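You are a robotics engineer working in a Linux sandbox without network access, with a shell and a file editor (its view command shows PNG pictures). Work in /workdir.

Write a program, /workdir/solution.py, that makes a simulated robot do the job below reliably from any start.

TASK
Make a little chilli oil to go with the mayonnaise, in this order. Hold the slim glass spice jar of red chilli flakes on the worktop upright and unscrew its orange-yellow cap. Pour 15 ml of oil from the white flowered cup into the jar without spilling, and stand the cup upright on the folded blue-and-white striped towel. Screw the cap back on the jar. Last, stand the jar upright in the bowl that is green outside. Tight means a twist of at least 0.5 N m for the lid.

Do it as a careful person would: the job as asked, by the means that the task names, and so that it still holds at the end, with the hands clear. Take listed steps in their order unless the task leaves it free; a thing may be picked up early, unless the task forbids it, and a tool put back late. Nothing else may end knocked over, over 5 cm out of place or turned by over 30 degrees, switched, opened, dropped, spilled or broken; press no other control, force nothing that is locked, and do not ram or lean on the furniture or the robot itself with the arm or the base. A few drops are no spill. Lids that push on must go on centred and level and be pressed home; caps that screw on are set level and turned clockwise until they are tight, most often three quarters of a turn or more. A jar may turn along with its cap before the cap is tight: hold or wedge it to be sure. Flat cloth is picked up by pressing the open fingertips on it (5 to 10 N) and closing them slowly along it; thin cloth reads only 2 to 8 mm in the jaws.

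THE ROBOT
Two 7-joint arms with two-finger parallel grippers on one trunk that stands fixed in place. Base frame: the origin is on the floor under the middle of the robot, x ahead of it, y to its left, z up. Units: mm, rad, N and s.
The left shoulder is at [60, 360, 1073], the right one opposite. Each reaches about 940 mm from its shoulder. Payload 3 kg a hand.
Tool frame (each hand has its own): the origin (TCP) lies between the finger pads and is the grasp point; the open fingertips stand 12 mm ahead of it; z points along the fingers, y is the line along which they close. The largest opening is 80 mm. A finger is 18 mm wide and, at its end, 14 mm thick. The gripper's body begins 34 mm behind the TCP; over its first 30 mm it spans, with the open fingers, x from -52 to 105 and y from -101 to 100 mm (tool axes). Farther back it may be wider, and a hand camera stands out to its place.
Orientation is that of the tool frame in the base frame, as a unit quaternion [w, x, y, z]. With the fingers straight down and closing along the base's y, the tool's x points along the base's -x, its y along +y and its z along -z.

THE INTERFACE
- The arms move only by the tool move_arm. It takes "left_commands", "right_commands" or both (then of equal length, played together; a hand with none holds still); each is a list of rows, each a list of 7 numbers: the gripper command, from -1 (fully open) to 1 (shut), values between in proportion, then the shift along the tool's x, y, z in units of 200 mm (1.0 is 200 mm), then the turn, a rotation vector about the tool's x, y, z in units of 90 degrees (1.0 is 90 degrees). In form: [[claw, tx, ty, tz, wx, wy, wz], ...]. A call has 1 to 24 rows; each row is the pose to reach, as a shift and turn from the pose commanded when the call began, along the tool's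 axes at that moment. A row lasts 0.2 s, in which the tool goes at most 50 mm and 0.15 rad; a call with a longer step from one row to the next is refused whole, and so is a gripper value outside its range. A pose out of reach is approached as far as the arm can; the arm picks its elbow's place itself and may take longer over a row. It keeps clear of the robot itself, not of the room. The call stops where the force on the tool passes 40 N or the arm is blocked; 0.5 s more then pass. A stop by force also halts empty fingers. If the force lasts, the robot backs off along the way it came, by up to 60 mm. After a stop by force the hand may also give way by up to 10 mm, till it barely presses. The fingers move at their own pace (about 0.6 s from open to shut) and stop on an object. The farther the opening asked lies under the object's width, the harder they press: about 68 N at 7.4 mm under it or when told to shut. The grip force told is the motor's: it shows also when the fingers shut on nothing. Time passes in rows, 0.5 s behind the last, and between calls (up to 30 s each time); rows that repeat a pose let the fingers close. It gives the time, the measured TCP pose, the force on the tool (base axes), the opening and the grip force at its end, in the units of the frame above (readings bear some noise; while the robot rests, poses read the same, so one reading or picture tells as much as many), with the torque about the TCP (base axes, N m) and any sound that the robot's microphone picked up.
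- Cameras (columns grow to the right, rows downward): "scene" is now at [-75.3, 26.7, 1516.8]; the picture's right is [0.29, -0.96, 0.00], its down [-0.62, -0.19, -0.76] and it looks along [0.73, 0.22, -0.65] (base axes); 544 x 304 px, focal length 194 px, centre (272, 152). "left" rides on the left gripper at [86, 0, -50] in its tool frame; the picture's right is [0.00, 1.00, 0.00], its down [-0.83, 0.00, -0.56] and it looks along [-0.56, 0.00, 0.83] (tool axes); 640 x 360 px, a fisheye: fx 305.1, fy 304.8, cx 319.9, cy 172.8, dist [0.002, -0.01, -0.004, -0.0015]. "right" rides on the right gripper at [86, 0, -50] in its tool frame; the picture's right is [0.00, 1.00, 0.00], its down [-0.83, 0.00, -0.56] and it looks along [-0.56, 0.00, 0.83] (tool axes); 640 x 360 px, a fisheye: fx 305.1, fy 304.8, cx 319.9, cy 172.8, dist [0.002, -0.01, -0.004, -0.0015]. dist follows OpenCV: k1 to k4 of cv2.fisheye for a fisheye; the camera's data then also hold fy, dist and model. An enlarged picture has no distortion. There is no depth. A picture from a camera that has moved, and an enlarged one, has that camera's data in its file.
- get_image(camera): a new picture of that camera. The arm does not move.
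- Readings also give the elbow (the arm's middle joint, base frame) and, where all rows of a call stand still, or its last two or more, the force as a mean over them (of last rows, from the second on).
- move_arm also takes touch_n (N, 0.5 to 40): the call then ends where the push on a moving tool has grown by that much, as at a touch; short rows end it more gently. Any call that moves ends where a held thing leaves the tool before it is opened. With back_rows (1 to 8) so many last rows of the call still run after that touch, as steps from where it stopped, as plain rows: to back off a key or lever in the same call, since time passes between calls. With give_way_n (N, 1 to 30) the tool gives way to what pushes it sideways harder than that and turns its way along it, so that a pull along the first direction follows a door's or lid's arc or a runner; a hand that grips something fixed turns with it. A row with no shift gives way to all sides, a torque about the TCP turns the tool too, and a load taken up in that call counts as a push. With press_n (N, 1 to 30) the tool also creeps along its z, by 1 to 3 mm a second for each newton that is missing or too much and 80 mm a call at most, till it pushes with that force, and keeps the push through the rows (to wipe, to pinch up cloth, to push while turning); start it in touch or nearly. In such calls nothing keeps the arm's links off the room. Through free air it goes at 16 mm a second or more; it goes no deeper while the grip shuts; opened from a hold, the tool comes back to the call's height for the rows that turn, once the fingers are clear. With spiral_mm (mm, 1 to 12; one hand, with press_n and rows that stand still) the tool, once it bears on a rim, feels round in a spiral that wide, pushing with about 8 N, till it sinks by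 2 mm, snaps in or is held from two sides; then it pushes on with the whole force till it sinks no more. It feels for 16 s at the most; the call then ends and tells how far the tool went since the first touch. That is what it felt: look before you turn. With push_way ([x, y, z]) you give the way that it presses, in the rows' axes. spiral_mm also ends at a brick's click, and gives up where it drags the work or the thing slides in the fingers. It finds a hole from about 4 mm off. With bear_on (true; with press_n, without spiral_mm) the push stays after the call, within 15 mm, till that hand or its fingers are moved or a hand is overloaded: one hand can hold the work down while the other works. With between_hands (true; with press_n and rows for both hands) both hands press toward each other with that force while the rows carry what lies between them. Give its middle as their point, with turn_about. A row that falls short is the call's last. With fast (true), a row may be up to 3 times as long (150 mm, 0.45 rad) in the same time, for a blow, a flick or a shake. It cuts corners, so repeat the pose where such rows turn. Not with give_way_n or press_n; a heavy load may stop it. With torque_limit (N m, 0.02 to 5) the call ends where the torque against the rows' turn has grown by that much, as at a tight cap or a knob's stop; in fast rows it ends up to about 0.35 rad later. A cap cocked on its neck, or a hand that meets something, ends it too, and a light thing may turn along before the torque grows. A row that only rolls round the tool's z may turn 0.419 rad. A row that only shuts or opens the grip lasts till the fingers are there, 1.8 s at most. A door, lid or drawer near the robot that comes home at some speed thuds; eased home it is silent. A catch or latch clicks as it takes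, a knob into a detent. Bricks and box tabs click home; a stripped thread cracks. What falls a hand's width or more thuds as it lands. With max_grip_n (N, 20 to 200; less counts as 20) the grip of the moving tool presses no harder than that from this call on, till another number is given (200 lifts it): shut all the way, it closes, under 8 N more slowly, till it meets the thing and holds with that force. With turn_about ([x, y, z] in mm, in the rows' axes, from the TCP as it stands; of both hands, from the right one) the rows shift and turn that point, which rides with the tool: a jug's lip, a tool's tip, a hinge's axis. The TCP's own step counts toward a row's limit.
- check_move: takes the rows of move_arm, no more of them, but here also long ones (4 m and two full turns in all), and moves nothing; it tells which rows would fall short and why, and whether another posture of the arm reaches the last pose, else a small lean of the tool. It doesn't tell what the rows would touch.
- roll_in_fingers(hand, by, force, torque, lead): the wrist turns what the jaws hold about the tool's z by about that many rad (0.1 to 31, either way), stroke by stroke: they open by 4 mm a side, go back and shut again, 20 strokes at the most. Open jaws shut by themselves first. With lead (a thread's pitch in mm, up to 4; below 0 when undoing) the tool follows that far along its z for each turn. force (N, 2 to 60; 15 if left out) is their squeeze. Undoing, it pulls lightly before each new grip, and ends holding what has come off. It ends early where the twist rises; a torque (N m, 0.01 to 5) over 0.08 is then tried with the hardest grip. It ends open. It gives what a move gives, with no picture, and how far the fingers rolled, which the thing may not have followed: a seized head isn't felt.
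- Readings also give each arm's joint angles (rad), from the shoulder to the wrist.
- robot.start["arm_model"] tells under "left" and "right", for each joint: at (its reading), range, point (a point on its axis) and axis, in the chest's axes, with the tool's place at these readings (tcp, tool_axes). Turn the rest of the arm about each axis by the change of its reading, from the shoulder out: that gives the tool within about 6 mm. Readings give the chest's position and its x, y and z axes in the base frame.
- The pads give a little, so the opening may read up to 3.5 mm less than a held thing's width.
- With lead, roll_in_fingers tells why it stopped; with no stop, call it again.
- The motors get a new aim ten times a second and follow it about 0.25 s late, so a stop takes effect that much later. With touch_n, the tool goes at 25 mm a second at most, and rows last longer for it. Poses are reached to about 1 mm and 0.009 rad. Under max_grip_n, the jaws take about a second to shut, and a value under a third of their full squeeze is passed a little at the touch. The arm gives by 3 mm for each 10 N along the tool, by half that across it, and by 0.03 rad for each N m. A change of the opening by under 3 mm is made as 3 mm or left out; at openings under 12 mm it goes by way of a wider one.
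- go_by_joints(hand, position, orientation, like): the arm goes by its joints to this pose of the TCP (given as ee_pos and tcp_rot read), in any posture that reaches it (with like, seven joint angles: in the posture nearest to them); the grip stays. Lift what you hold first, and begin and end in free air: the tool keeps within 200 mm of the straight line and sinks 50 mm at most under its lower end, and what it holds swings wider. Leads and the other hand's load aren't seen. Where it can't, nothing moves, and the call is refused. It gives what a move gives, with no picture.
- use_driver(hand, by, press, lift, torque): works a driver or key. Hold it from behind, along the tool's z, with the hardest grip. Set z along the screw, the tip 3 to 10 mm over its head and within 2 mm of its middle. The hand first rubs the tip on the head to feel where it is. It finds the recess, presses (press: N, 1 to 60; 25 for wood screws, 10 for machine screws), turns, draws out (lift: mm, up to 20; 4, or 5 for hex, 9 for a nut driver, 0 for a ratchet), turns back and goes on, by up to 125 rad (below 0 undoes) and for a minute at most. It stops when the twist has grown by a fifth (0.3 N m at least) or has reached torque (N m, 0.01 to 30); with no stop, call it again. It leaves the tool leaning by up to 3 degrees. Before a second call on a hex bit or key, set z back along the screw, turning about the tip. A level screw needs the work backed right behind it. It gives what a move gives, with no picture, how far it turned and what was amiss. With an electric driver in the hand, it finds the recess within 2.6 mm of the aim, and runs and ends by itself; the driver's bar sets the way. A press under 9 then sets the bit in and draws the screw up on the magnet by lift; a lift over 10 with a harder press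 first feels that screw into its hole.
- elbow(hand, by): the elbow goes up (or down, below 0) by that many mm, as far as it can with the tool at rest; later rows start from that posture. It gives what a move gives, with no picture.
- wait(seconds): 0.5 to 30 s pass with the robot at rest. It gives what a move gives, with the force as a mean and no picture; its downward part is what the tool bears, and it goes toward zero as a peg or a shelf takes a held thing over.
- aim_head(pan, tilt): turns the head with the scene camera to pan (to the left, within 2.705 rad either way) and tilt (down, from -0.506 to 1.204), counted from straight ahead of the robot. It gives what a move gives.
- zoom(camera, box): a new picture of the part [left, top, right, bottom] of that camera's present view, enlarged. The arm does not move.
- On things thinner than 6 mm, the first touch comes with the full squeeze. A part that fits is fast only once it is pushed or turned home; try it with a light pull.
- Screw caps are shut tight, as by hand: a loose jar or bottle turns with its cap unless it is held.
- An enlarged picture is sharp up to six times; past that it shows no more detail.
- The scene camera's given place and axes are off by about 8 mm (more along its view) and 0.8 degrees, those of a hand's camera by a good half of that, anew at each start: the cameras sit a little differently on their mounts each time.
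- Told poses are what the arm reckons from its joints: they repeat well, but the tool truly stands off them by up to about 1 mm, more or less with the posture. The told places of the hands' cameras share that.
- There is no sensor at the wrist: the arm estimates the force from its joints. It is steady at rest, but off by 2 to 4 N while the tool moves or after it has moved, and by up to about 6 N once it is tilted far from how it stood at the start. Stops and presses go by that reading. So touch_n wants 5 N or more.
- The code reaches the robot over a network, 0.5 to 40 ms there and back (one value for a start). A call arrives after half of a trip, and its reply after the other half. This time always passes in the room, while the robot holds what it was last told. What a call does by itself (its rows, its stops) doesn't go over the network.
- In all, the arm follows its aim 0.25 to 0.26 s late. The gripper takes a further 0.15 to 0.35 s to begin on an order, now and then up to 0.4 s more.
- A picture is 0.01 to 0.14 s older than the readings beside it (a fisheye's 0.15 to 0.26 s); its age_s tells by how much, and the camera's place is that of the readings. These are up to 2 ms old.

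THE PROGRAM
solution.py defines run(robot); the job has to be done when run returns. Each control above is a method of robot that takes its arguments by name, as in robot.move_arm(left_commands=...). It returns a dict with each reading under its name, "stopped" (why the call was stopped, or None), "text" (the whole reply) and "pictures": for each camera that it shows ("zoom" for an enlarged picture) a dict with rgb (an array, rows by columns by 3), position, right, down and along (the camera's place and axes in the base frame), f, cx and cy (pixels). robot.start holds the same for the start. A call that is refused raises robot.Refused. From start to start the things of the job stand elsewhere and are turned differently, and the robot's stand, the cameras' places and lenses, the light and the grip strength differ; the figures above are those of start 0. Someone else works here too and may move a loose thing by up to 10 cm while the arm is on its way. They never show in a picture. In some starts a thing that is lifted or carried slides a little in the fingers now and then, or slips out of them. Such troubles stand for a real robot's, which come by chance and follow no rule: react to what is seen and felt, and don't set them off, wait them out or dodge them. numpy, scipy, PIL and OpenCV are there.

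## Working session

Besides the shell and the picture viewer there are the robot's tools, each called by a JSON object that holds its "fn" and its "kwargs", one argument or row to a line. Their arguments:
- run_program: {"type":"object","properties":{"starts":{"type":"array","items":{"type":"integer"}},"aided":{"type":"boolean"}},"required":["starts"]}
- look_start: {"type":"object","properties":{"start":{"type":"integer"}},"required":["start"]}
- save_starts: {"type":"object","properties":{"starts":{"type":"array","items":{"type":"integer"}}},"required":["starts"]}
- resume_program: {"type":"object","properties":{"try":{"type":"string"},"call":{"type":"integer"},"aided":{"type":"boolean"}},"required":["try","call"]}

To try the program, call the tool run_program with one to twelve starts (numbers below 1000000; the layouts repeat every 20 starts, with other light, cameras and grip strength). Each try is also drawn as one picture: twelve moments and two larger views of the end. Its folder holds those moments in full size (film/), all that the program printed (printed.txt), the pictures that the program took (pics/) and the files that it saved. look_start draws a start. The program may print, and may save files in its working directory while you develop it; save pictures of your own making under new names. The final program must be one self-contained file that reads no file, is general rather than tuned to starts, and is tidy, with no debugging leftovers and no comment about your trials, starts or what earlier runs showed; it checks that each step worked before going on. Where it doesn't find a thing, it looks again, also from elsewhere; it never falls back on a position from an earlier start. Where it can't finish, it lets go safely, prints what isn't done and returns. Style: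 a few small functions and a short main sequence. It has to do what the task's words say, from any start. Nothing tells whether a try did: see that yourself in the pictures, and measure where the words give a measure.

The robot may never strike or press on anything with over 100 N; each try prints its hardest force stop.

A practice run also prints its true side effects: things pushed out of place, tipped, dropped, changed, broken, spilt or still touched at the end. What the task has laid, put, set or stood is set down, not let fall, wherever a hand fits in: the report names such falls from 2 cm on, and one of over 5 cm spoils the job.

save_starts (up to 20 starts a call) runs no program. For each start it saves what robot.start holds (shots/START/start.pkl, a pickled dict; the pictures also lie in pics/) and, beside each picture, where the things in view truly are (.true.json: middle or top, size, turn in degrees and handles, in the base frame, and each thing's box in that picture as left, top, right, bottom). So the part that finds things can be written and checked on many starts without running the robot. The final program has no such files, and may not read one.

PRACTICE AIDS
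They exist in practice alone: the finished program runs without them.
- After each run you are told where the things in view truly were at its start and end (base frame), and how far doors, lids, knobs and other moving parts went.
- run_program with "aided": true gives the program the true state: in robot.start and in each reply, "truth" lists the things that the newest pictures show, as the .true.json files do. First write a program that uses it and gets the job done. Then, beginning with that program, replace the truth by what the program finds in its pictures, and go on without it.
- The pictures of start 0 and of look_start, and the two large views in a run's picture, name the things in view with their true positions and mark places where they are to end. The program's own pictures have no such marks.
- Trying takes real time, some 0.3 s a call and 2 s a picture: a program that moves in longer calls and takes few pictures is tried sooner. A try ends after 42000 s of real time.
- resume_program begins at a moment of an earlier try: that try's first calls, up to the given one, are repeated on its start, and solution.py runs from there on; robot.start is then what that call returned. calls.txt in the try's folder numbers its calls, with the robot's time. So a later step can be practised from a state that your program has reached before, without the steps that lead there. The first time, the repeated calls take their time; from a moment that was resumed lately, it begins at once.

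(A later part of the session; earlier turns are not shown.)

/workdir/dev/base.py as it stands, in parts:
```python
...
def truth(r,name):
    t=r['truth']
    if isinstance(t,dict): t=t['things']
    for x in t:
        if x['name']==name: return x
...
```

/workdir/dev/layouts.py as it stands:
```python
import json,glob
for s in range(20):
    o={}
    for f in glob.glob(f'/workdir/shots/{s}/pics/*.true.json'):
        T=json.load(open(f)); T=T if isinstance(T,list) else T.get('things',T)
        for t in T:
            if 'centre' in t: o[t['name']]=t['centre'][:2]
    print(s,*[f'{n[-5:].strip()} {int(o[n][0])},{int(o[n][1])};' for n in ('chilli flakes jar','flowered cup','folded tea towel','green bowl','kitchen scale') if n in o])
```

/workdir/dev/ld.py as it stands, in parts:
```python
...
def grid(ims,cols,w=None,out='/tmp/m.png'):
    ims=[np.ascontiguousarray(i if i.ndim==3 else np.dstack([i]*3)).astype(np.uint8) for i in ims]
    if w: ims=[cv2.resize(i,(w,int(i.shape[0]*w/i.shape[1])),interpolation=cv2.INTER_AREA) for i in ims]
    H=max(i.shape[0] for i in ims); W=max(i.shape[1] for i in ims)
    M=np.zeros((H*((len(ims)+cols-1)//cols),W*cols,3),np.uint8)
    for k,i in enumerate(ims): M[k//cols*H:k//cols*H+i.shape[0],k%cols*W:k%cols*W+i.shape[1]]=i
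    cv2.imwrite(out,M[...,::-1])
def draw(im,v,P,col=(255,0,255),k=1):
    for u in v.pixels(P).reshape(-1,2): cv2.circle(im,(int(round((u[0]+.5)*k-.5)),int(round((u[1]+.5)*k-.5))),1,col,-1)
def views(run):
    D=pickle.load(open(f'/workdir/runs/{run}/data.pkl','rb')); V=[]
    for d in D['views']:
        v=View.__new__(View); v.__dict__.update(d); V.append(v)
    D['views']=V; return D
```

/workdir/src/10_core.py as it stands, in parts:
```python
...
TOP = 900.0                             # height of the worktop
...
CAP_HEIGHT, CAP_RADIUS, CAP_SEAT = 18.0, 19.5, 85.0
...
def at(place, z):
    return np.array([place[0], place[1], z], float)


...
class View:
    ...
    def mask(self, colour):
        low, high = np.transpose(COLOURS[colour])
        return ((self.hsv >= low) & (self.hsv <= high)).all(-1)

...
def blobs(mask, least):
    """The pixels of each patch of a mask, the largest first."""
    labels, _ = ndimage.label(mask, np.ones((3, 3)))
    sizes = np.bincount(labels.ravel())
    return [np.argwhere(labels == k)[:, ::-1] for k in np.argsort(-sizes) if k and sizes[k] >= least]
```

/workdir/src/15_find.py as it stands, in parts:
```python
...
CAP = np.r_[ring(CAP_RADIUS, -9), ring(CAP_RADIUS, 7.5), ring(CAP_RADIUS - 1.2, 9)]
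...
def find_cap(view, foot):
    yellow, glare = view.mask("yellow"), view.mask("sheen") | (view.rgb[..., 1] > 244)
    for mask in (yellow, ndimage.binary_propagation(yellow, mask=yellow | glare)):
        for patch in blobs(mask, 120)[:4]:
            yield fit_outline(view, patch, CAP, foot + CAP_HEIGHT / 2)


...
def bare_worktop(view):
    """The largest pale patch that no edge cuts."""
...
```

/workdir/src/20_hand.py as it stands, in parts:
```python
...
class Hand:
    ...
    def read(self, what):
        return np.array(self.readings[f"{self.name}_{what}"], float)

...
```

```bash
cd /workdir; cat src/50_cap.py src/60_pour.py src/90_main.py; cat dev/hooks.py dev/build.sh dev/lg.sh dev/ld.py
```

```text
# ---------------------------------------------------------------- the cap

GRIP_CAP = CAP_SEAT + 11                # height of the fingers on the cap of the standing jar
ON_NECK, ON_WORKTOP = TOP + CAP_SEAT + 19, TOP + 15     # and on the loose cap, from above
HOLDING_YAWS = (270, 280, 260, 290, 250, 300)
STROKE, RISE = 66, 0.6                  # one swing of the hand, and the thread's rise in it


def working_poses(place, yaw):
    """The left hand holds the jar from the side; the right one swings round the cap, slanted away from it."""
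    first = max(220, yaw - 50)
    return [posed(place - 4 * heading(yaw), TOP + 63, yaw, 84),
            *(posed(place, TOP + GRIP_CAP + 1.5, first + turn, -50) for turn in (0, STROKE / 2, STROKE))]


def working_room(place, yaw):
    hold, *swing = working_poses(place, yaw)
    return [hold, backed(hold, 45), backed(hold, 90), *swing, *(backed(pose, 60) for pose in swing)]


def can_work(kitchen, place, yaw):
    hold, first, _, last = working_poses(place, yaw)
    return (kitchen.right.can(backed(first, 75), first, last, backed(last, 75))
            and kitchen.left.can(backed(hold, 90), hold, backed(hold, 60)))


def choose_work_spot(kitchen):
    """Where to work on the jar, and the holding hand's yaw, with room for the cup on the towel too."""
    jar, cup = kitchen.jar, kitchen.cup
    fixed = kitchen.bowl.bulk() + [(kitchen.towel.place, cup.radius, TOP + TOWEL_HEIGHT + CUP_HEIGHT)]
    spots = kitchen.bare_spots(50, (480, 660), (-80, 200))
    if 465 < jar.place[0] < 675 and -95 < jar.place[1] < 215:
        spots.append(jar.place)

    def cost(choice):
        place, yaw = choice
        poses = working_room(place, yaw)
        cup_gap = room(poses, cup.bulk()) * (apart(place, cup.place) > 150)
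        return (25 * max(25 - room(poses, fixed), 0) + min(25 * max(25 - cup_gap, 0), 250)
                + 150 * (place is not jar.place) + 0.4 * apart(place, (540, 50, 0)) + abs(yaw - 275) / 2)

    for place, yaw in sorted(((place, yaw) for place in spots for yaw in HOLDING_YAWS), key=cost):
        if can_work(kitchen, place, yaw):
            return place, yaw
    raise Trouble("there is no free place to work")


def clear_work_spot(kitchen):
    place, yaw = choose_work_spot(kitchen)
    poses = working_room(place, yaw)
    if room(poses, kitchen.cup.bulk()) < 14 or apart(place, kitchen.cup.place) < 150:
        move_cup_aside(kitchen, place, poses)
    if place is not kitchen.jar.place:
        shift(kitchen, kitchen.jar, place)


def grip_jar_and_cap(kitchen, swing):
    """Take the jar with the left hand, and its cap with the right one at the start of this swing."""
    jar, others = kitchen.jar, kitchen.others(kitchen.jar)
    gaps = {yaw: min(room(working_room(jar.place, yaw), others), 25) for yaw in HOLDING_YAWS
            if can_work(kitchen, jar.place, yaw)}
    if max(gaps.values(), default=0) < 3:
        raise Trouble("there is no room for the hands at the jar")
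    yaw = max(gaps, key=gaps.get)
    take(kitchen.left, jar, working_poses(jar.place, yaw)[0], standoff=90, width=2 * JAR_RADIUS - 1)
    _, first, middle, last = working_poses(jar.place, yaw)
    above = posed(jar.place + 70 * heading(middle[3]), CLEAR, middle[3], -25)
    return take(kitchen.right, jar, first if swing > 0 else raised(last, 2), vantage=above)


def regrip(hand, pose):
    hand.grip(2 * CAP_RADIUS + 10)
    if not hand.move(pose) or abs(hand.grip(0) - 2 * CAP_RADIUS) > 4:
        raise Trouble("the fingers lost the cap")


def unscrew(hand, pose):
    """Swing the gripped cap anticlockwise, a little more than a full turn in all."""
    for stroke in range(6):
        if stroke:
            regrip(hand, raised(pose, stroke * RISE))
        if not hand.move(raised(turned(pose, STROKE), (stroke + 1) * RISE), spin=25):
            raise Trouble("the cap does not turn")


def tighten(hand, holder, pose):
    """Turn the gripped cap clockwise by small steps till the twist between the hands shows it tight. Returns the turn."""
    def twist():
        return (hand.read("moment")[2] - holder.read("moment")[2]) / 2

    slack, firm_steps = twist(), 0
    for step in range(96):
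        if step and step % 8 == 0:
            regrip(hand, raised(pose, -RISE * min(step // 8, 5)))
        if not hand.move(raised(turned(hand.pose, -STROKE / 8), -RISE / 8), spin=22):
            raise Trouble("the cap does not turn")
        firm_steps += twist() - slack > 0.6
        if twist() - slack > 0.95 or firm_steps == 5:
            return step * STROKE / 8
    raise Trouble("the cap does not get tight")


def sight_mouth(kitchen, hand, pose):
    """Hold the cap just beyond the jar and look at the open mouth. Returns how far off that was."""
    jar, before = kitchen.jar, kitchen.jar.place
    carry(hand, kitchen.cap, [raised(moved(pose, -45 * heading(pose[3])), 25)])
    if not jar.spot([hand.look()]) or apart(jar.place, before) > 25:
        raise Trouble("the open jar does not show under the cap")
    return jar.place - before


def lay_cap_down(kitchen):
    jar, cap = kitchen.jar, kitchen.cap
    spots = [spot for spot in kitchen.bare_spots(50, (400, 760), (-260, 200)) if gap(spot, kitchen.others()) > 115]
    if not spots:
        raise Trouble("there is no free place for the cap")
    goal = min(spots, key=lambda spot: apart(spot, jar.place - (0, 140, 0)))
    hand, start, end = take_from_above(kitchen, jar, ON_NECK, at(goal, ON_WORKTOP))
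    carry(hand, cap, [raised(start, 25)])
    jar.state = "open"
    sight_mouth(kitchen, hand, start)
    carry(hand, cap, [raised(end, ON_NECK - ON_WORKTOP + 25), raised(end, 25)])
    set_down(hand, end)
    let_go(hand)
    confirm(hand, cap, goal)


def seat_cap(hand, pose):
    """The cap fits closely: lower it at one place after another round the aim till it goes over the neck."""
    for offset in (np.zeros(3), *ring(1.1, n=6), *ring(2.2, n=11)):
        hand.move(raised(moved(pose, offset), 17), speed=30)
        if set_down(hand, moved(pose, offset)) < 5:
            return
    raise Trouble("the cap does not go over the neck")


def put_cap_on(kitchen):
    jar, cap = kitchen.jar, kitchen.cap
    hand, start, end = take_from_above(kitchen, cap, ON_WORKTOP, at(jar.place, ON_NECK))
    carry(hand, cap, [raised(start, ON_NECK - ON_WORKTOP + 25)])
    end = moved(end, sight_mouth(kitchen, hand, end))
    carry(hand, cap, [raised(end, 25)])
    seat_cap(hand, end)
    let_go(hand)
    jar.state = "loose"
    confirm(hand, jar, end[:3])


# ---------------------------------------------------------------- the oil

DOSE = 15.0                             # ml
ML_PER_MM = 3.3                         # of the oil's depth in the cup
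CUP_DEPTH, BRIM = 82.5, 1.25            # the oil stops running when it stands this high over the lip
POURING_LEAN, POURING_GRIP = 44, 12     # the fingers take the cup this far under its rim
CUP_VIEW = [165, 50, 475, 360]          # the part of the hand's picture that shows the held cup


def tilt_for(depth, brim):
    """The tilt at which oil that deep in the upright cup stands so high over the lip."""
    tilts, x = np.radians(np.arange(85, 10, -0.5))[:, None], np.linspace(-CUP_BORE, CUP_BORE, 200)
    depths = np.maximum(CUP_DEPTH - (CUP_BORE - x) * np.tan(tilts) + brim / np.cos(tilts), 0)
    return np.interp(depth, np.average(depths, 1, np.sqrt(CUP_BORE ** 2 - x ** 2)), np.degrees(tilts[:, 0]))


class HeldCup:
    """The cup in the left hand, as the hand's camera sees it. It must still stand when this is made."""

    def __init__(self, hand, rim):
        self.hand = hand
        self.upright = standing = hand.pose[4]          # the hand's lean at which the cup is upright
        self.rim = hand.axes.T @ (rim - hand.place)     # the rim's middle, in tool axes
        self.skew = 0.0                                 # how far the camera sees an upright cup lean
        self.gauge()
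        self.skew, self.upright = standing - self.upright, standing

    def axes(self):
        """Toward the lip, sideways and toward the cup's floor."""
        return attitude(self.hand.pose[3], self.hand.pose[4] - self.upright)

    def find_rim(self):
        """A new picture, the rim's middle, and that point in the camera's axes."""
        view, axes = self.hand.look_closely(CUP_VIEW), self.axes()
        shifts = lattice(np.arange(-8, 8.1, 0.5), np.arange(-1, 1.1, 0.5), np.arange(-4, 12))
        middles = self.hand.place + self.hand.axes @ self.rim + shifts @ axes.T
        rims = np.array([ring(CUP_BORE, n=40), ring(CUP_RADIUS, n=40)]) @ axes.T
        rim, share = fit_circle(view, middles[view.follows(middles[:, None, None] + rims).mean((1, 2)).argmax()],
                                axes, CUP_BORE, 9)
        if share < 0.5:
            raise Trouble("the cup is not to be seen in the hand")
        return view, rim, view.axes.T @ (rim - view.origin)

    def gauge(self):
        """Measure how the upright cup sits in the fingers, and how deep its oil is."""
        view, rim, self.seen = self.find_rim()
        oil, share = fit_circle(view, rim + 60 * self.axes()[:, 2], np.eye(3), CUP_BORE, 30)
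        if share < 0.5:
            raise Trouble("the oil is not to be seen")
        yaw, lean = self.hand.pose[3:]
        self.upright = lean + self.skew - np.degrees(np.arctan2((oil - rim) @ heading(yaw), (rim - oil)[2]))
        self.rim = self.hand.axes.T @ (rim - self.hand.place)
        self.depth = CUP_DEPTH - np.linalg.norm(oil - rim)

    def has_slid(self):
        return np.linalg.norm(self.find_rim()[2] - self.seen) > 0.3

    def pose(self, mouth, yaw, tilt, back=0.0):
        """The hand's pose for this tilt: the lip as near the mouth's middle as the cup's wall lets it."""
        c, s = np.cos(np.radians(tilt)), np.sin(np.radians(tilt))
        rise = min((2.5 + (NECK_RADIUS - 3) * c) / max(s, 0.1), 12)
        short = NECK_RADIUS + (2.5 - rise * s) / c + max(0, 8 - tilt / 4) + back
        rim = at(mouth, TOP + JAR_HEIGHT + rise) - short * heading(yaw) - CUP_RADIUS * attitude(yaw, -tilt)[:, 0]
        return np.r_[rim - attitude(yaw, self.upright - tilt) @ self.rim, yaw, self.upright - tilt]

    def tip(self, mouth, yaw, keep):
        """Tilt slowly till only this depth of oil can stay, let it run, and come upright again."""
        brink, last = tilt_for(self.depth, -2), tilt_for(keep, BRIM)
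        tilt = 0.0
        try:
            for _ in range(40):
                quick = tilt < brink - 1
                goal = min(tilt + 20, brink) if quick else min(tilt + 1, (tilt + last) / 2 + 0.15)
                tilts = np.linspace(tilt, goal, 12 if quick else 6)[1:]
                steady = self.hand.follow([self.pose(mouth, yaw, t, max(0, 15 - t / 2)) for t in tilts])
                tilt = self.upright - self.hand.pose[4]
                if not steady or self.has_slid():
                    return
                if tilt > last - 0.15:
                    return self.hand.call("wait", seconds=5)
        finally:
            self.hand.follow([self.pose(mouth, yaw, t) for t in np.linspace(tilt, max(tilt - 12, 0), 5)[1:]])
            self.hand.call("wait", seconds=1.5)
            self.hand.follow([self.pose(mouth, yaw, t, max(0, 15 - t / 2)) for t in np.linspace(max(tilt - 12, 0), 0, 22)])
            self.hand.call("wait", seconds=4)


def pouring_poses(mouth, yaw):
    """Roughly where the hand is before, during and at the end of a pour."""
    return [posed(mouth - back * heading(yaw), TOP + height, yaw, POURING_LEAN - tilt)
            for back, height, tilt in ((110, 98, 0), (62, 98, 0), (25, 130, 55), (8, 143, 78))]


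def ways_to_pour(kitchen):
    """Poses that take the cup with its handle toward the wrist, each with the yaw to pour at."""
    hand, cup, jar = kitchen.left, kitchen.cup, kitchen.jar
    options = [(yaw, wrap(cup.handle + 180 + off - yaw), off) for yaw in (235, 60) for off in (0, 20, -20, 40, -40)]
    for yaw, turn, _ in sorted(options, key=lambda option: abs(option[1]) + abs(option[2]) / 2):
        pose = posed(cup.place, cup.place[2] - POURING_GRIP, yaw + turn, POURING_LEAN)
        pouring = pouring_poses(jar.place, yaw)
        if (abs(turn) < 80 and room([pose, backed(pose, 60)], kitchen.others(cup)) > 10
                and room(pouring, kitchen.others(cup, jar)) > 10
                and hand.can(backed(pose, 60), pose, raised(pose, LIFT), *pouring)):
            yield pose, yaw


def take_cup(kitchen):
    """Take the cup as for pouring; if it stands wrong for that, move it first. Returns the yaw to pour at."""
    for again in (False, True):
        if again:
            move_cup_aside(kitchen, kitchen.jar.place, [posed(kitchen.jar.place, CLEAR, 0, 0)])
        for pose, yaw in ways_to_pour(kitchen):
            take(kitchen.left, kitchen.cup, pose)
            return yaw
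    raise Trouble("the left hand cannot take the cup")


def towel_is_under(hand, towel):
    """The held cup hides much of the towel: its stripes must show ahead of the cup, and nowhere far from it."""
    view = hand.look()
    stripes = ndimage.binary_opening(view.mask("blue"), np.ones((2, 2)))
    reach = apart(view.on_level(np.argwhere(stripes)[:, ::-1], towel.place[2]), towel.place)
    return np.sum(reach < 75) > 100 and np.mean(reach > towel.radius + 20) < 0.05


# ---------------------------------------------------------------- the job
# Each step can be taken up again from wherever a mishap has left the things.

def open_jar(kitchen):
    if kitchen.jar.state == "tight":
        clear_work_spot(kitchen)
    if kitchen.jar.state != "open":
        pose = grip_jar_and_cap(kitchen, STROKE)
        kitchen.jar.state = "loose"
        unscrew(kitchen.right, pose)
        clear_hands(kitchen)
        lay_cap_down(kitchen)


def pour_oil(kitchen):
    hand, cup, jar = kitchen.left, kitchen.cup, kitchen.jar
    yaw = take_cup(kitchen)
    held = HeldCup(hand, cup.place)
    kitchen.oil_to_keep = kitchen.oil_to_keep or held.depth - DOSE / ML_PER_MM
    start, beside = raised(hand.pose, LIFT), held.pose(jar.place, yaw, 0, back=50)
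    carry(hand, cup, [start, *kitchen.way(cup, start, beside)])
    for _ in range(6):
        held.gauge()
        if (held.depth - kitchen.oil_to_keep) * ML_PER_MM < 2.5:
            return carry(hand, cup, [held.pose(jar.place, yaw, 0, back=50)])
        carry(hand, cup, [held.pose(jar.place, yaw, 0, back=15)])
        before = jar.place
        if not jar.spot([hand.look()]) or apart(jar.place, before) > 10:
            raise Trouble("the jar is not where it was")
        held.tip(jar.place, yaw, kitchen.oil_to_keep)
    raise Trouble("the oil does not run")


def stand_cup_on_towel(kitchen):
    hand, cup, towel = kitchen.left, kitchen.cup, kitchen.towel
    if not hand.trail:
        if apart(cup.place, towel.place) < 40:
            return
        take_cup(kitchen)
        carry(hand, cup, [raised(hand.pose, LIFT)])
    start = hand.pose
    ends = [posed(towel.place, towel.place[2] + CUP_HEIGHT - POURING_GRIP, start[3] + turn, start[4])
            for turn in (0, -30, 30, -60, 60, -90, 90)]
    end = next((end for end in ends if room([end, backed(end, 60)], kitchen.others(cup)) > 10
                and hand.can(start, raised(end, 15), backed(end, 60))), None)
    if end is None:
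        raise Trouble("the cup cannot be brought to the towel")
    carry(hand, cup, [raised(start, end[2] + 15 - start[2])])
    carry(hand, cup, kitchen.way(cup, hand.pose, raised(end, 15)))
    if not towel_is_under(hand, towel):
        raise Trouble("the towel is not where it was")
    set_down(hand, end)
    let_go(hand)
    confirm(hand, cup, towel.place)


def shut_jar(kitchen):
    if kitchen.jar.state == "open":
        put_cap_on(kitchen)
    turn = tighten(kitchen.right, kitchen.left, grip_jar_and_cap(kitchen, -STROKE))
    clear_hands(kitchen)
    if turn < 170:
        open_jar(kitchen)
        raise Trouble("the cap sat askew")
    kitchen.jar.state = "tight"


def stand_jar_in_bowl(kitchen):
    jar, bowl = kitchen.jar, kitchen.bowl
    if apart(jar.place, bowl.place) < 30:
        return
    over = BOWL_HEIGHT + 18 - BOWL_FLOOR
    hand, start, end = take_from_above(kitchen, jar, TOP + GRIP_CAP, at(bowl.place, TOP + BOWL_FLOOR + GRIP_CAP), lift=over)
    beside = posed(bowl.place + 125 * unit(at(start, 0) - at(end, 0)), start[2] + LIFT, *end[3:])
    carry(hand, jar, [raised(start, LIFT), *kitchen.way(jar, raised(start, LIFT), beside),
                      raised(beside, end[2] + over - beside[2]), raised(end, over)])
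    before = bowl.place
    if not bowl.spot([hand.look()]):
        raise Trouble("the bowl is not where it was")
    end = moved(end, bowl.place - before)
    carry(hand, jar, [raised(end, over), raised(end, 25)])
    set_down(hand, end)
    let_go(hand)
    confirm(hand, jar, bowl.place)


def persist(kitchen, step, tries=5):
    """Do a step; after a mishap let go, look at everything again and take it up anew. True once it is done."""
    for attempt in range(tries):
        try:
            if attempt:
                kitchen.survey()
            step(kitchen)
            return True
        except Trouble as trouble:
            print(f"{step.__name__}: {trouble}")
            with suppress(Trouble):
                clear_hands(kitchen)
    return False


def run(robot):
    kitchen = Kitchen(robot)
    steps = [Kitchen.survey, open_jar, pour_oil, stand_cup_on_towel, shut_jar, stand_jar_in_bowl]
    while steps and persist(kitchen, steps[0]):
        steps.pop(0)
    print("Not done: " + ", ".join(step.__name__.replace("_", " ") for step in steps) if steps else "All done.")


# ================= dev hooks
import pickle,time,traceback,zlib
def true_places(T):
    T={t['name']:t for t in T}; o={}
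    if 'flowered cup' in T: c=T['flowered cup']; o['cup']=np.array(c['centre'])-2.7*heading(c['yaw'])-12.2*heading(c['yaw']+90); o['handle']=c['yaw']+57.5
    for k,n in (('jar','chilli flakes jar'),('towel','folded tea towel'),('bowl','green bowl'),('cap','lid'),('scale','kitchen scale')):
        if n in T: o[k]=np.array(T[n]['centre']); o[k+'_rot']=(T[n].get('yaw'),T[n].get('tilt'))
    return o,T
DEV={'views':[],'truth':[],'seen':{}}
LOG=open('log.txt','w')
def log(*a): print(*a,file=LOG,flush=True)
np.set_printoptions(precision=1,suppress=True,linewidth=200)
_call=Hand.call
def _mycall(h,tool,**a):
    r=_call(h,tool,**a)
    if 'truth' in r and r.get('pictures'): DEV['truth']=r['truth']; DEV['seen'].update(true_places(r['truth'])[0])
    if tool in('move_arm','wait'):
        st=[f.name for f in traceback.extract_stack()][-6:-1]
        log(f"{h.readings['clock']:.1f}",h.name[0],'/'.join(n for n in st if n not in('follow','move','run','_mycall')),h.pose.round(1),'op',h.read('opening'),'F',h.read('wrist_force'),'Mz',h.read('moment')[2],{k:v for k,v in a.items() if 'commands' not in k} or '',('STOP '+str(r['stopped'])) if r['stopped'] else '',[l for l in r['text'].split('\n') if ":" not in l[:22] and l.strip() and "joints allow" not in l] or '')
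    return r
Hand.call=_mycall
def rec(h,v):
    T=true_places(h.readings.get('truth',[]))[0]
    DEV['views'].append(dict(v.__dict__,tcp=h.place,tool=h.axes,lens=h.lens,hand=h.name,truth=T,opening=h.read('opening'),step=DEV.get('step'),clock=h.readings['clock'],tag=[f.name for f in traceback.extract_stack()][-4])); v.tool=h.axes; v.hand=h.name; log('  view',len(DEV['views'])-1,{k:T[k] for k in('cap','cap_rot','jar','jar_rot','cup') if k in T}); return v
_look=Hand.look; Hand.look=lambda h:rec(h,_look(h))
_lc=Hand.look_closely; Hand.look_closely=lambda h,b:rec(h,_lc(h,b))
_spot=Thing.spot
def _myspot(t,views):
    r=_spot(t,views); T=true_places(DEV['truth'])[0] if len(views)==1 else DEV['seen']
    e=(t.place-T[t.name])@attitude(bearing(views[0].tool[:,1])+90,0) if r and t.name in T else None
    log('  spot',t.name,len(views),t.place if r else 'NOT',getattr(t,'state',getattr(t,'handle','')),'' if e is None else f'err {e[0]:.1f} {e[1]:.1f}')
    return r
Thing.spot=_myspot
_g=HeldCup.gauge
def _myg(c): _g(c); log('  gauge depth %.2f upright %.2f'%(c.depth,c.upright),c.rim); DEV.setdefault('depths',[]).append(round(float(c.depth),2))
HeldCup.gauge=_myg
_p=persist
def persist(k,step,tries=5):
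    DEV['step']=step.__name__; log('=====',step.__name__); DEV['k']=k
    try:
        if 'before' in DEV: DEV['before'](k,step.__name__)
        ok=_p(k,step,tries)
    except Exception as e:
        print('CRASH',repr(e),[(f.name,f.lineno) for f in traceback.extract_tb(e.__traceback__)][1:]); ok=False
    if not ok or step.__name__=='stand_jar_in_bowl':
        print('t',round(k.left.readings['clock']),'depths',DEV.get('depths')); dump()
    return ok
def dump(): pickle.dump({a:b for a,b in DEV.items() if a not in('k','before')},open('data.pkl','wb'))
_call2=Hand.call
def _sounds(h,tool,**a):
    r=_call2(h,tool,**a)
    for l in r['text'].split('\n'):
        if any(w in l for w in('sound','heard','microphone','thud','crack','click')): log('  SOUND',l); print('SOUND',round(h.readings['clock']),l[:80])
    return r
Hand.call=_sounds
#!/bin/bash
# usage: dev/build.sh [extra files...]  -> solution.py
cd /workdir; cat src/[0-9]*.py "$@" > solution.py; python3 -m py_compile solution.py
#!/bin/bash
# lg.sh RUN STEP FROM TO [width]
sed -n "/===== $2/,\$p" runs/$1/log.txt | grep -v "^  view\|park/\|/park" | sed 's/persist\///g; s/take_from_above/tfa/; s/STOP stopped in/STOP/; s/the force on the tool changed.*/touch/; s/; the commanded.*//; s/([a-z]* hand)://; s/  */ /g; s/\[ /[/g' | sed -n "$3,$4p" | cut -c1-${5:-150}
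import pickle,glob,sys,time,numpy as np,cv2
for f in sorted(glob.glob('/workdir/src/[0-9]*.py')): exec(open(f).read())
np.set_printoptions(precision=2, suppress=True, linewidth=200)
def padcal(V,P0=np.array([0,46,2.])):
    v=V[0]
    B=np.max([p.rgb.max(2)/np.percentile(p.rgb.max(2)[:,120:520],85) for p in V],0)
    bl=blobs(ndimage.binary_opening(B<0.45,np.ones((7,7))),500)
    A=[];b=[]
    for side in (-1,1):
        pad=P0*[1,side,1]
        u=v.pixels(v.tcp+v.tool@pad)
        p=min(bl,key=lambda p:np.linalg.norm(p.mean(0)-u))
        d=unit(v.rays(p).mean(0)@v.tool)
        M=np.eye(3)-np.outer(d,d); A.append(M); b.append(M@pad)
    return np.linalg.lstsq(np.vstack(A),np.hstack(b),rcond=None)[0]-[86,0,-50]
def data(s,run='008',P0=None):
    D=pickle.load(open(f'/workdir/runs/{run}_start{s}/data.pkl','rb'))
    for k,d in D['views'].items():
        v=View.__new__(View); v.__dict__.update(d); D['views'][k]=v
    if P0 is not None:
        for h,names in (('L',['sL','jarL','cupL']),('R',['sR','cupR'])):
            lens=padcal([D['views'][n] for n in names if n in D['views']],P0)
            for n,v in D['views'].items():
                if h in n: v.origin=v.origin+v.tool@lens
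    return D
S8=[0,3,4,5,7,9,12,13,17,18]
def grid(ims,cols,w=None,out='/tmp/m.png'):
    ims=[np.ascontiguousarray(i if i.ndim==3 else np.dstack([i]*3)).astype(np.uint8) for i in ims]
    if w: ims=[cv2.resize(i,(w,int(i.shape[0]*w/i.shape[1])),interpolation=cv2.INTER_AREA) for i in ims]
    H=max(i.shape[0] for i in ims); W=max(i.shape[1] for i in ims)
    M=np.zeros((H*((len(ims)+cols-1)//cols),W*cols,3),np.uint8)
    for k,i in enumerate(ims): M[k//cols*H:k//cols*H+i.shape[0],k%cols*W:k%cols*W+i.shape[1]]=i
    cv2.imwrite(out,M[...,::-1])
def draw(im,v,P,col=(255,0,255),k=1):
    for u in v.pixels(P).reshape(-1,2): cv2.circle(im,(int(round((u[0]+.5)*k-.5)),int(round((u[1]+.5)*k-.5))),1,col,-1)
def views(run):
    D=pickle.load(open(f'/workdir/runs/{run}/data.pkl','rb')); V=[]
    for d in D['views']:
        v=View.__new__(View); v.__dict__.update(d); V.append(v)
    D['views']=V; return D
```

```bash
cd /workdir; ls runs | tail -12; dev/lg.sh 023_start100 open_jar 1 45; cat runs/023_start100/printed.txt; grep -n "view\|spot" runs/023_start100/log.txt | head -50 | cut -c1-200
```

```text
022_start13
022_start17
022_start7
022_start9
023_start100
023_start102
023_start103
023_start104
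023_start105
023_start106
023_start108
023_start110
===== open_jar
20.0 l sight/travel/_sounds [889.5 312.4 1088.6 176.6 -14.8] op 80.0 F [-0.6 -1.6 -1.3] Mz 0.12 
21.1 l sight/travel/_sounds [891.6 313.7 1054. 176.6 -14.8] op 80.0 F [-1.5 -1.7 -0.6] Mz 0.14 
 spot jar 1 [905.6 315.8 994. ] tight err 1.4 -0.3
22.4 l shift/tfa/take/grip/_sounds [891.8 313.5 1054.4 176.6 -14.8] op 52.8 F [-0.9 -2.9 -2.4] Mz 0.13 
23.7 l tfa/take/_sounds [896.6 316. 1030.3 177. -15.3] op 52.8 F [-1.5 0.1 -1.9] Mz 0.19 
26.0 l tfa/take/_sounds [905.2 315.5 995.7 176.5 -14.9] op 52.8 F [-1.1 -2.1 -0.7] Mz 0.27 {'touch_n': 12} 
27.7 l shift/tfa/take/grip/_sounds [905.2 315.6 995.7 176.5 -14.9] op 38.8 F [-1.2 -1.4 -0.5] Mz 0.26 
29.0 l shift/carry/_sounds [905.4 316. 1020.9 177.1 -14.9] op 38.8 F [0.1 -2.2 -3. ] Mz 0.08 
34.3 l shift/carry/_sounds [560.3 200.8 1021.9 162.2 -15.2] op 38.8 F [-1. -0.5 -2.7] Mz 0.16 
36.1 l shift/set_down/_sounds [559.9 200.6 1000.8 162.2 -15.2] op 38.8 F [-1.7 -2.4 -0.6] Mz 0.18 {'touch_n': 10} 
38.5 l shift/set_down/_sounds [560.1 200.4 995.8 162.3 -14.7] op 38.8 F [-0.6 -1.1 0.1] Mz 0.14 {'touch_n': 6} STOP row 9 touch
39.4 l clear_work_spot/shift/let_go/grip/_sounds [559.2 200. 995.8 162.3 -14.7] op 52.8 F [-0.4 -2.1 -1.4] Mz 0.16 
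41.1 l shift/let_go/_sounds [544.5 204.9 1054.1 162.3 -14.7] op 52.8 F [-0.9 -2.1 -2.7] Mz 0.03 
42.3 l clear_work_spot/shift/let_go/grip/_sounds [544.5 204.9 1054.1 162.3 -14.7] op 80.0 F [-0.8 -2.1 -2.7] Mz 0.06 
 spot jar 1 [560.8 201.1 994. ] tight err 1.2 -0.3
51.2 l sight/travel/_sounds [545.2 293.7 1090.6 279.8 83.8] op 80.0 F [-4.6 -4.7 -2.9] Mz 0.67 
52.9 l sight/travel/_sounds [544.4 293.4 972.2 280.2 83.7] op 80.0 F [-3.3 -5.9 -3.5] Mz 0.51 
 spot jar 1 NOT tight 
63.4 r survey/travel/_sounds [539.5 -189.4 1219.3 180.2 30.3] op 80.0 F [-0.5 1.3 0.2] Mz 0.06 
65.6 l survey/travel/_sounds [540.7 260.3 1219.7 180. 30. ] op 80.0 F [-1.8 0. 1.1] Mz -0.02 
67.6 r survey/travel/_sounds [609.6 -119.3 1220.8 180.1 8. ] op 80.0 F [-0.1 0.4 0.6] Mz 0.15 
69.6 l survey/travel/_sounds [640. 209.8 1220.1 180.1 4. ] op 80.0 F [-2. -0.9 -0.4] Mz 0.01 
 spot jar 4 [562.2 198.4 994. ] tight err -0.1 -2.6
 spot cap 4 NOT 
 spot towel 4 [697.8 453.8 917. ] err 6.3 -4.2
 spot cup 4 [586.6 -47.3 985. ] 66.0 err 0.3 -0.8
 spot bowl 4 [690.9 -244.1 968. ] err 1.1 -3.1
83.3 l sight/travel/_sounds [546.4 291.4 1090.1 279.9 84.2] op 80.0 F [-3. -5.2 -1.9] Mz 0.49 
85.0 l sight/travel/_sounds [545.2 290.7 972.4 279.8 83.7] op 80.0 F [-3.3 -6.2 -2.6] Mz 0.55 
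 spot jar 1 NOT tight 
95.5 r survey/travel/_sounds [540.3 -190.4 1220.2 179.9 29.8] op 80.0 F [-0.9 0.6 -0.4] Mz 0.18 
97.6 l survey/travel/_sounds [539.6 259.4 1219.5 179.8 30.2] op 80.0 F [-1.7 -1.3 0.7] Mz -0.15 
99.6 r survey/travel/_sounds [609.8 -119.3 1221.1 180. 8.1] op 80.0 F [-1.2 0.6 0.2] Mz 0.13 
101.6 l survey/travel/_sounds [640.2 210.6 1221. 180.2 3.8] op 80.0 F [-1.5 -0.7 -0.6] Mz 0.03 
 spot jar 4 [562.6 197.4 994. ] tight err -0.6 -3.6
 spot cap 4 NOT 
 spot towel 4 [697.8 453.9 917. ] err 6.2 -4.2
 spot cup 4 [585.8 -47.3 985. ] 70.0 err 1.1 -0.8
 spot bowl 4 [692.4 -244.8 968. ] err -0.4 -3.8
115.4 l sight/travel/_sounds [546.6 290.4 1090.2 280.1 83.9] op 80.0 F [-4.2 -3.7 -2.4] Mz 0.67 
117.2 l sight/travel/_sounds [546.8 289.2 972.7 280. 84. ] op 80.0 F [-3.5 -4.4 -1.7] Mz 0.52 
 spot jar 1 NOT tight 
127.6 r survey/travel/_sounds [539.2 -190.1 1221.3 180.1 29.5] op 80.0 F [0.1 1.1 0.4] Mz 0.08 
129.8 l survey/travel/_sounds [539. 260.2 1219.8 180. 30. ] op 80.0 F [-1.3 -2.2 0.9] Mz -0.24 
open_jar: the jar is not where it was
open_jar: the jar is not where it was
open_jar: the jar is not where it was
open_jar: the jar is not where it was
open_jar: the jar is not where it was
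t 189 depths None
Not done: open jar, pour oil, stand cup on towel, shut jar, stand jar in bowl
3:  view 0 {'jar': array([907., 316., 950.]), 'jar_rot': (56.0, 0), 'cup': array([586.9, -46.5, 943. ])}
5:  view 1 {'cap': array([907., 316., 994.]), 'cap_rot': (56.0, 0), 'jar': array([907., 316., 950.]), 'jar_rot': (56.0, 0), 'cup': array([586.9, -46.5, 943. ])}
7:  view 2 {'cap': array([907., 316., 994.]), 'cap_rot': (56.0, 0), 'jar': array([907., 316., 950.]), 'jar_rot': (56.0, 0), 'cup': array([586.9, -46.5, 943. ])}
9:  view 3 {'cap': array([907., 316., 994.]), 'cap_rot': (56.0, 0), 'jar': array([907., 316., 950.]), 'jar_rot': (56.0, 0), 'cup': array([586.9, -46.5, 943. ])}
12:  spot jar 4 [906.3 312.3 994. ] tight err 0.7 -3.7
13:  spot cap 4 NOT  
14:  spot towel 4 [697.2 453.4 917. ]  err 6.8 -4.5
15:  spot cup 4 [586.7 -47.3 985. ] None err 0.2 -0.8
16:  spot bowl 4 [ 692.2 -244.1  968. ]  err -0.2 -3.1
20:  view 4 {'cap': array([907., 316., 994.]), 'cap_rot': (56.0, 0), 'jar': array([907., 316., 950.]), 'jar_rot': (56.0, 0), 'cup': array([586.9, -46.5, 943. ])}
21:  spot jar 1 [905.6 315.8 994. ] tight err 1.4 -0.3
30:39.4 l clear_work_spot/shift/let_go/grip/_sounds [559.2 200.  995.8 162.3 -14.7] op 52.8 F [-0.4 -2.1 -1.4] Mz 0.16   
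32:42.3 l clear_work_spot/shift/let_go/grip/_sounds [ 544.5  204.9 1054.1  162.3  -14.7] op 80.0 F [-0.8 -2.1 -2.7] Mz 0.06   
33:  view 5 {'cap': array([562., 201., 994.]), 'cap_rot': (42.0, 0), 'jar': array([562., 201., 950.]), 'jar_rot': (42.0, 0), 'cup': array([586.9, -46.5, 943. ])}
34:  spot jar 1 [560.8 201.1 994. ] tight err 1.2 -0.3
39:  view 6 {'cap': array([562., 201., 994.]), 'cap_rot': (42.0, 0), 'jar': array([562., 201., 950.]), 'jar_rot': (42.0, 0), 'cup': array([586.9, -46.5, 943. ])}
40:  spot jar 1 NOT tight 
45:  view 7 {'cap': array([562., 201., 994.]), 'cap_rot': (42.0, 0), 'jar': array([562., 201., 950.]), 'jar_rot': (42.0, 0), 'cup': array([586.9, -46.5, 943. ])}
47:  view 8 {'cap': array([562., 201., 994.]), 'cap_rot': (42.0, 0), 'jar': array([562., 201., 950.]), 'jar_rot': (42.0, 0), 'cup': array([586.9, -46.5, 943. ])}
49:  view 9 {'cap': array([562., 201., 994.]), 'cap_rot': (42.0, 0), 'jar': array([562., 201., 950.]), 'jar_rot': (42.0, 0), 'cup': array([586.9, -46.5, 943. ])}
51:  view 10 {'cap': array([562., 201., 994.]), 'cap_rot': (42.0, 0), 'jar': array([562., 201., 950.]), 'jar_rot': (42.0, 0), 'cup': array([586.9, -46.5, 943. ])}
54:  spot jar 4 [562.2 198.4 994. ] tight err -0.1 -2.6
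55:  spot cap 4 NOT  
56:  spot towel 4 [697.8 453.8 917. ]  err 6.3 -4.2
57:  spot cup 4 [586.6 -47.3 985. ] 66.0 err 0.3 -0.8
58:  spot bowl 4 [ 690.9 -244.1  968. ]  err 1.1 -3.1
61:  view 11 {'cap': array([562., 201., 994.]), 'cap_rot': (42.0, 0), 'jar': array([562., 201., 950.]), 'jar_rot': (42.0, 0), 'cup': array([586.9, -46.5, 943. ])}
62:  spot jar 1 NOT tight 
67:  view 12 {'cap': array([562., 201., 994.]), 'cap_rot': (42.0, 0), 'jar': array([562., 201., 950.]), 'jar_rot': (42.0, 0), 'cup': array([586.9, -46.5, 943. ])}
69:  view 13 {'cap': array([562., 201., 994.]), 'cap_rot': (42.0, 0), 'jar': array([562., 201., 950.]), 'jar_rot': (42.0, 0), 'cup': array([586.9, -46.5, 943. ])}
71:  view 14 {'cap': array([562., 201., 994.]), 'cap_rot': (42.0, 0), 'jar': array([562., 201., 950.]), 'jar_rot': (42.0, 0), 'cup': array([586.9, -46.5, 943. ])}
73:  view 15 {'cap': array([562., 201., 994.]), 'cap_rot': (42.0, 0), 'jar': array([562., 201., 950.]), 'jar_rot': (42.0, 0), 'cup': array([586.9, -46.5, 943. ])}
76:  spot jar 4 [562.6 197.4 994. ] tight err -0.6 -3.6
77:  spot cap 4 NOT  
78:  spot towel 4 [697.8 453.9 917. ]  err 6.2 -4.2
79:  spot cup 4 [585.8 -47.3 985. ] 70.0 err 1.1 -0.8
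80:  spot bowl 4 [ 692.4 -244.8  968. ]  err -0.4 -3.8
83:  view 16 {'cap': array([562., 201., 994.]), 'cap_rot': (42.0, 0), 'jar': array([562., 201., 950.]), 'jar_rot': (42.0, 0), 'cup': array([586.9, -46.5, 943. ])}
84:  spot jar 1 NOT tight 
89:  view 17 {'cap': array([562., 201., 994.]), 'cap_rot': (42.0, 0), 'jar': array([562., 201., 950.]), 'jar_rot': (42.0, 0), 'cup': array([586.9, -46.5, 943. ])}
91:  view 18 {'cap': array([562., 201., 994.]), 'cap_rot': (42.0, 0), 'jar': array([562., 201., 950.]), 'jar_rot': (42.0, 0), 'cup': array([586.9, -46.5, 943. ])}
93:  view 19 {'cap': array([562., 201., 994.]), 'cap_rot': (42.0, 0), 'jar': array([562., 201., 950.]), 'jar_rot': (42.0, 0), 'cup': array([586.9, -46.5, 943. ])}
95:  view 20 {'cap': array([562., 201., 994.]), 'cap_rot': (42.0, 0), 'jar': array([562., 201., 950.]), 'jar_rot': (42.0, 0), 'cup': array([586.9, -46.5, 943. ])}
98:  spot jar 4 [563. 201. 994.] tight err -1.0 0.0
99:  spot cap 4 NOT  
100:  spot towel 4 [697.4 453.9 917. ]  err 6.6 -4.1
101:  spot cup 4 [586.8 -47.1 985. ] 70.0 err 0.1 -0.6
102:  spot bowl 4 [ 691.4 -244.7  968. ]  err 0.6 -3.7
105:  view 21 {'cap': array([562., 201., 994.]), 'cap_rot': (42.0, 0), 'jar': array([562., 201., 950.]), 'jar_rot': (42.0, 0), 'cup': array([586.9, -46.5, 943. ])}
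106:  spot jar 1 NOT tight 
```

```bash
cd /workdir; python3 dev/layouts.py
```

```text
0 s jar 907,316; d cup 587,-34; towel 704,458; bowl 692,-241;
1 s jar 612,41; d cup 486,-168; towel 526,390; scale 820,110;
2 s jar 812,268; d cup 543,-65; towel 613,161; bowl 611,-264;
3 s jar 842,12; d cup 587,-138; towel 671,222; bowl 632,-403;
4 s jar 883,171; d cup 725,53; towel 797,431; bowl 703,-300;
5 s jar 753,126; d cup 680,-116; towel 705,342; bowl 662,-327;
6 s jar 695,-64; d cup 534,-206; towel 480,304; bowl 529,-480;
7 s jar 698,226; d cup 516,15; towel 488,344; bowl 488,-365;
8 s jar 775,89; d cup 732,-129; towel 638,394;
9 s jar 671,88; d cup 462,12; towel 449,365; bowl 461,-377;
10 s jar 673,235; d cup 533,-26; towel 565,415;
11 s jar 699,275; d cup 547,113; towel 498,491; bowl 552,-242;
12 s jar 775,26; d cup 741,-227; towel 736,216; bowl 619,-419;
13 s jar 665,194; d cup 538,-17; towel 458,157; bowl 484,-341;
14 s jar 677,-17; d cup 644,-209; towel 522,145;
15 s jar 591,145; d cup 422,34; towel 532,314; bowl 412,-346;
16 s jar 831,18; d cup 726,-130; towel 579,297;
17 s jar 586,113; d cup 377,-58; towel 543,339; bowl 455,-329;
18 s jar 844,154; d cup 724,-108; towel 645,170;
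19 s jar 579,226; d cup 503,-54; towel 401,349;
```

```bash
cd /workdir; cat > /tmp/a.py <<'E'
exec(open('dev/ld.py').read())
V=views('023_start100')['views']
v=V[6]
print(list(find_cap(v,TOP+CAP_SEAT)))
y=v.mask('yellow')
im=v.rgb.copy(); draw(im,v,at(v.truth['cap'],994)+CAP)
grid([v.rgb,y*255,im,v.mask('sheen')*255],2)
print([ (len(p),p.mean(0)) for p in blobs(y,120)])
E
python3 /tmp/a.py
```

```text
[(array([564.14, 201.65, 994.  ]), np.float64(-0.5650183753639781)), (array([584.01, 249.46, 994.  ]), np.float64(-5.1713362526930515))]
[(2159, array([326.59, 122.87]))]
```

View /tmp/m.png

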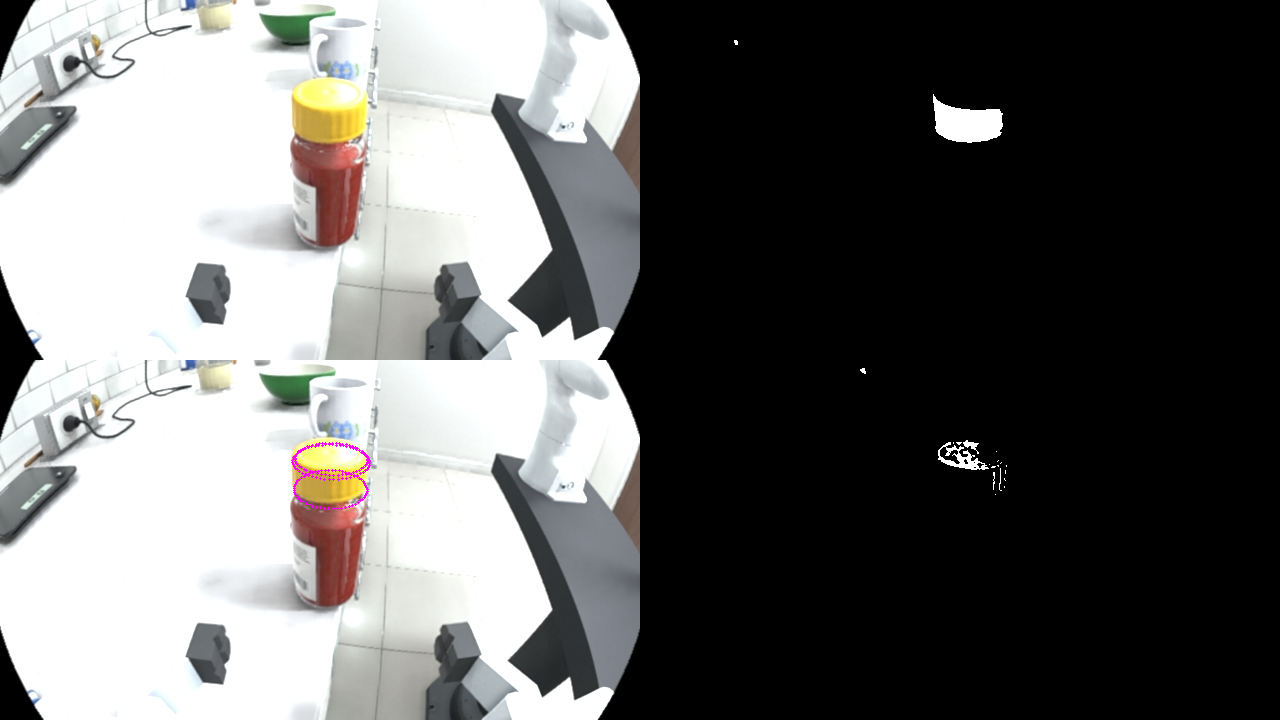

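```bash
cd /workdir; cat > /tmp/a.py <<'E'
exec(open('dev/ld.py').read())
V=views('023_start100')['views']
ims=[]
for v in V[:4]:
    b=bare_worktop(v); im=v.rgb.copy(); im[b]=im[b]*[0.6,1,0.6]
    draw(im,v,np.array([[550,y,900] for y in range(-300,500,10)]),(255,0,0))
    ims+= [v.rgb,im]
grid(ims,2)
E
python3 /tmp/a.py
```

```text
(no output)
```

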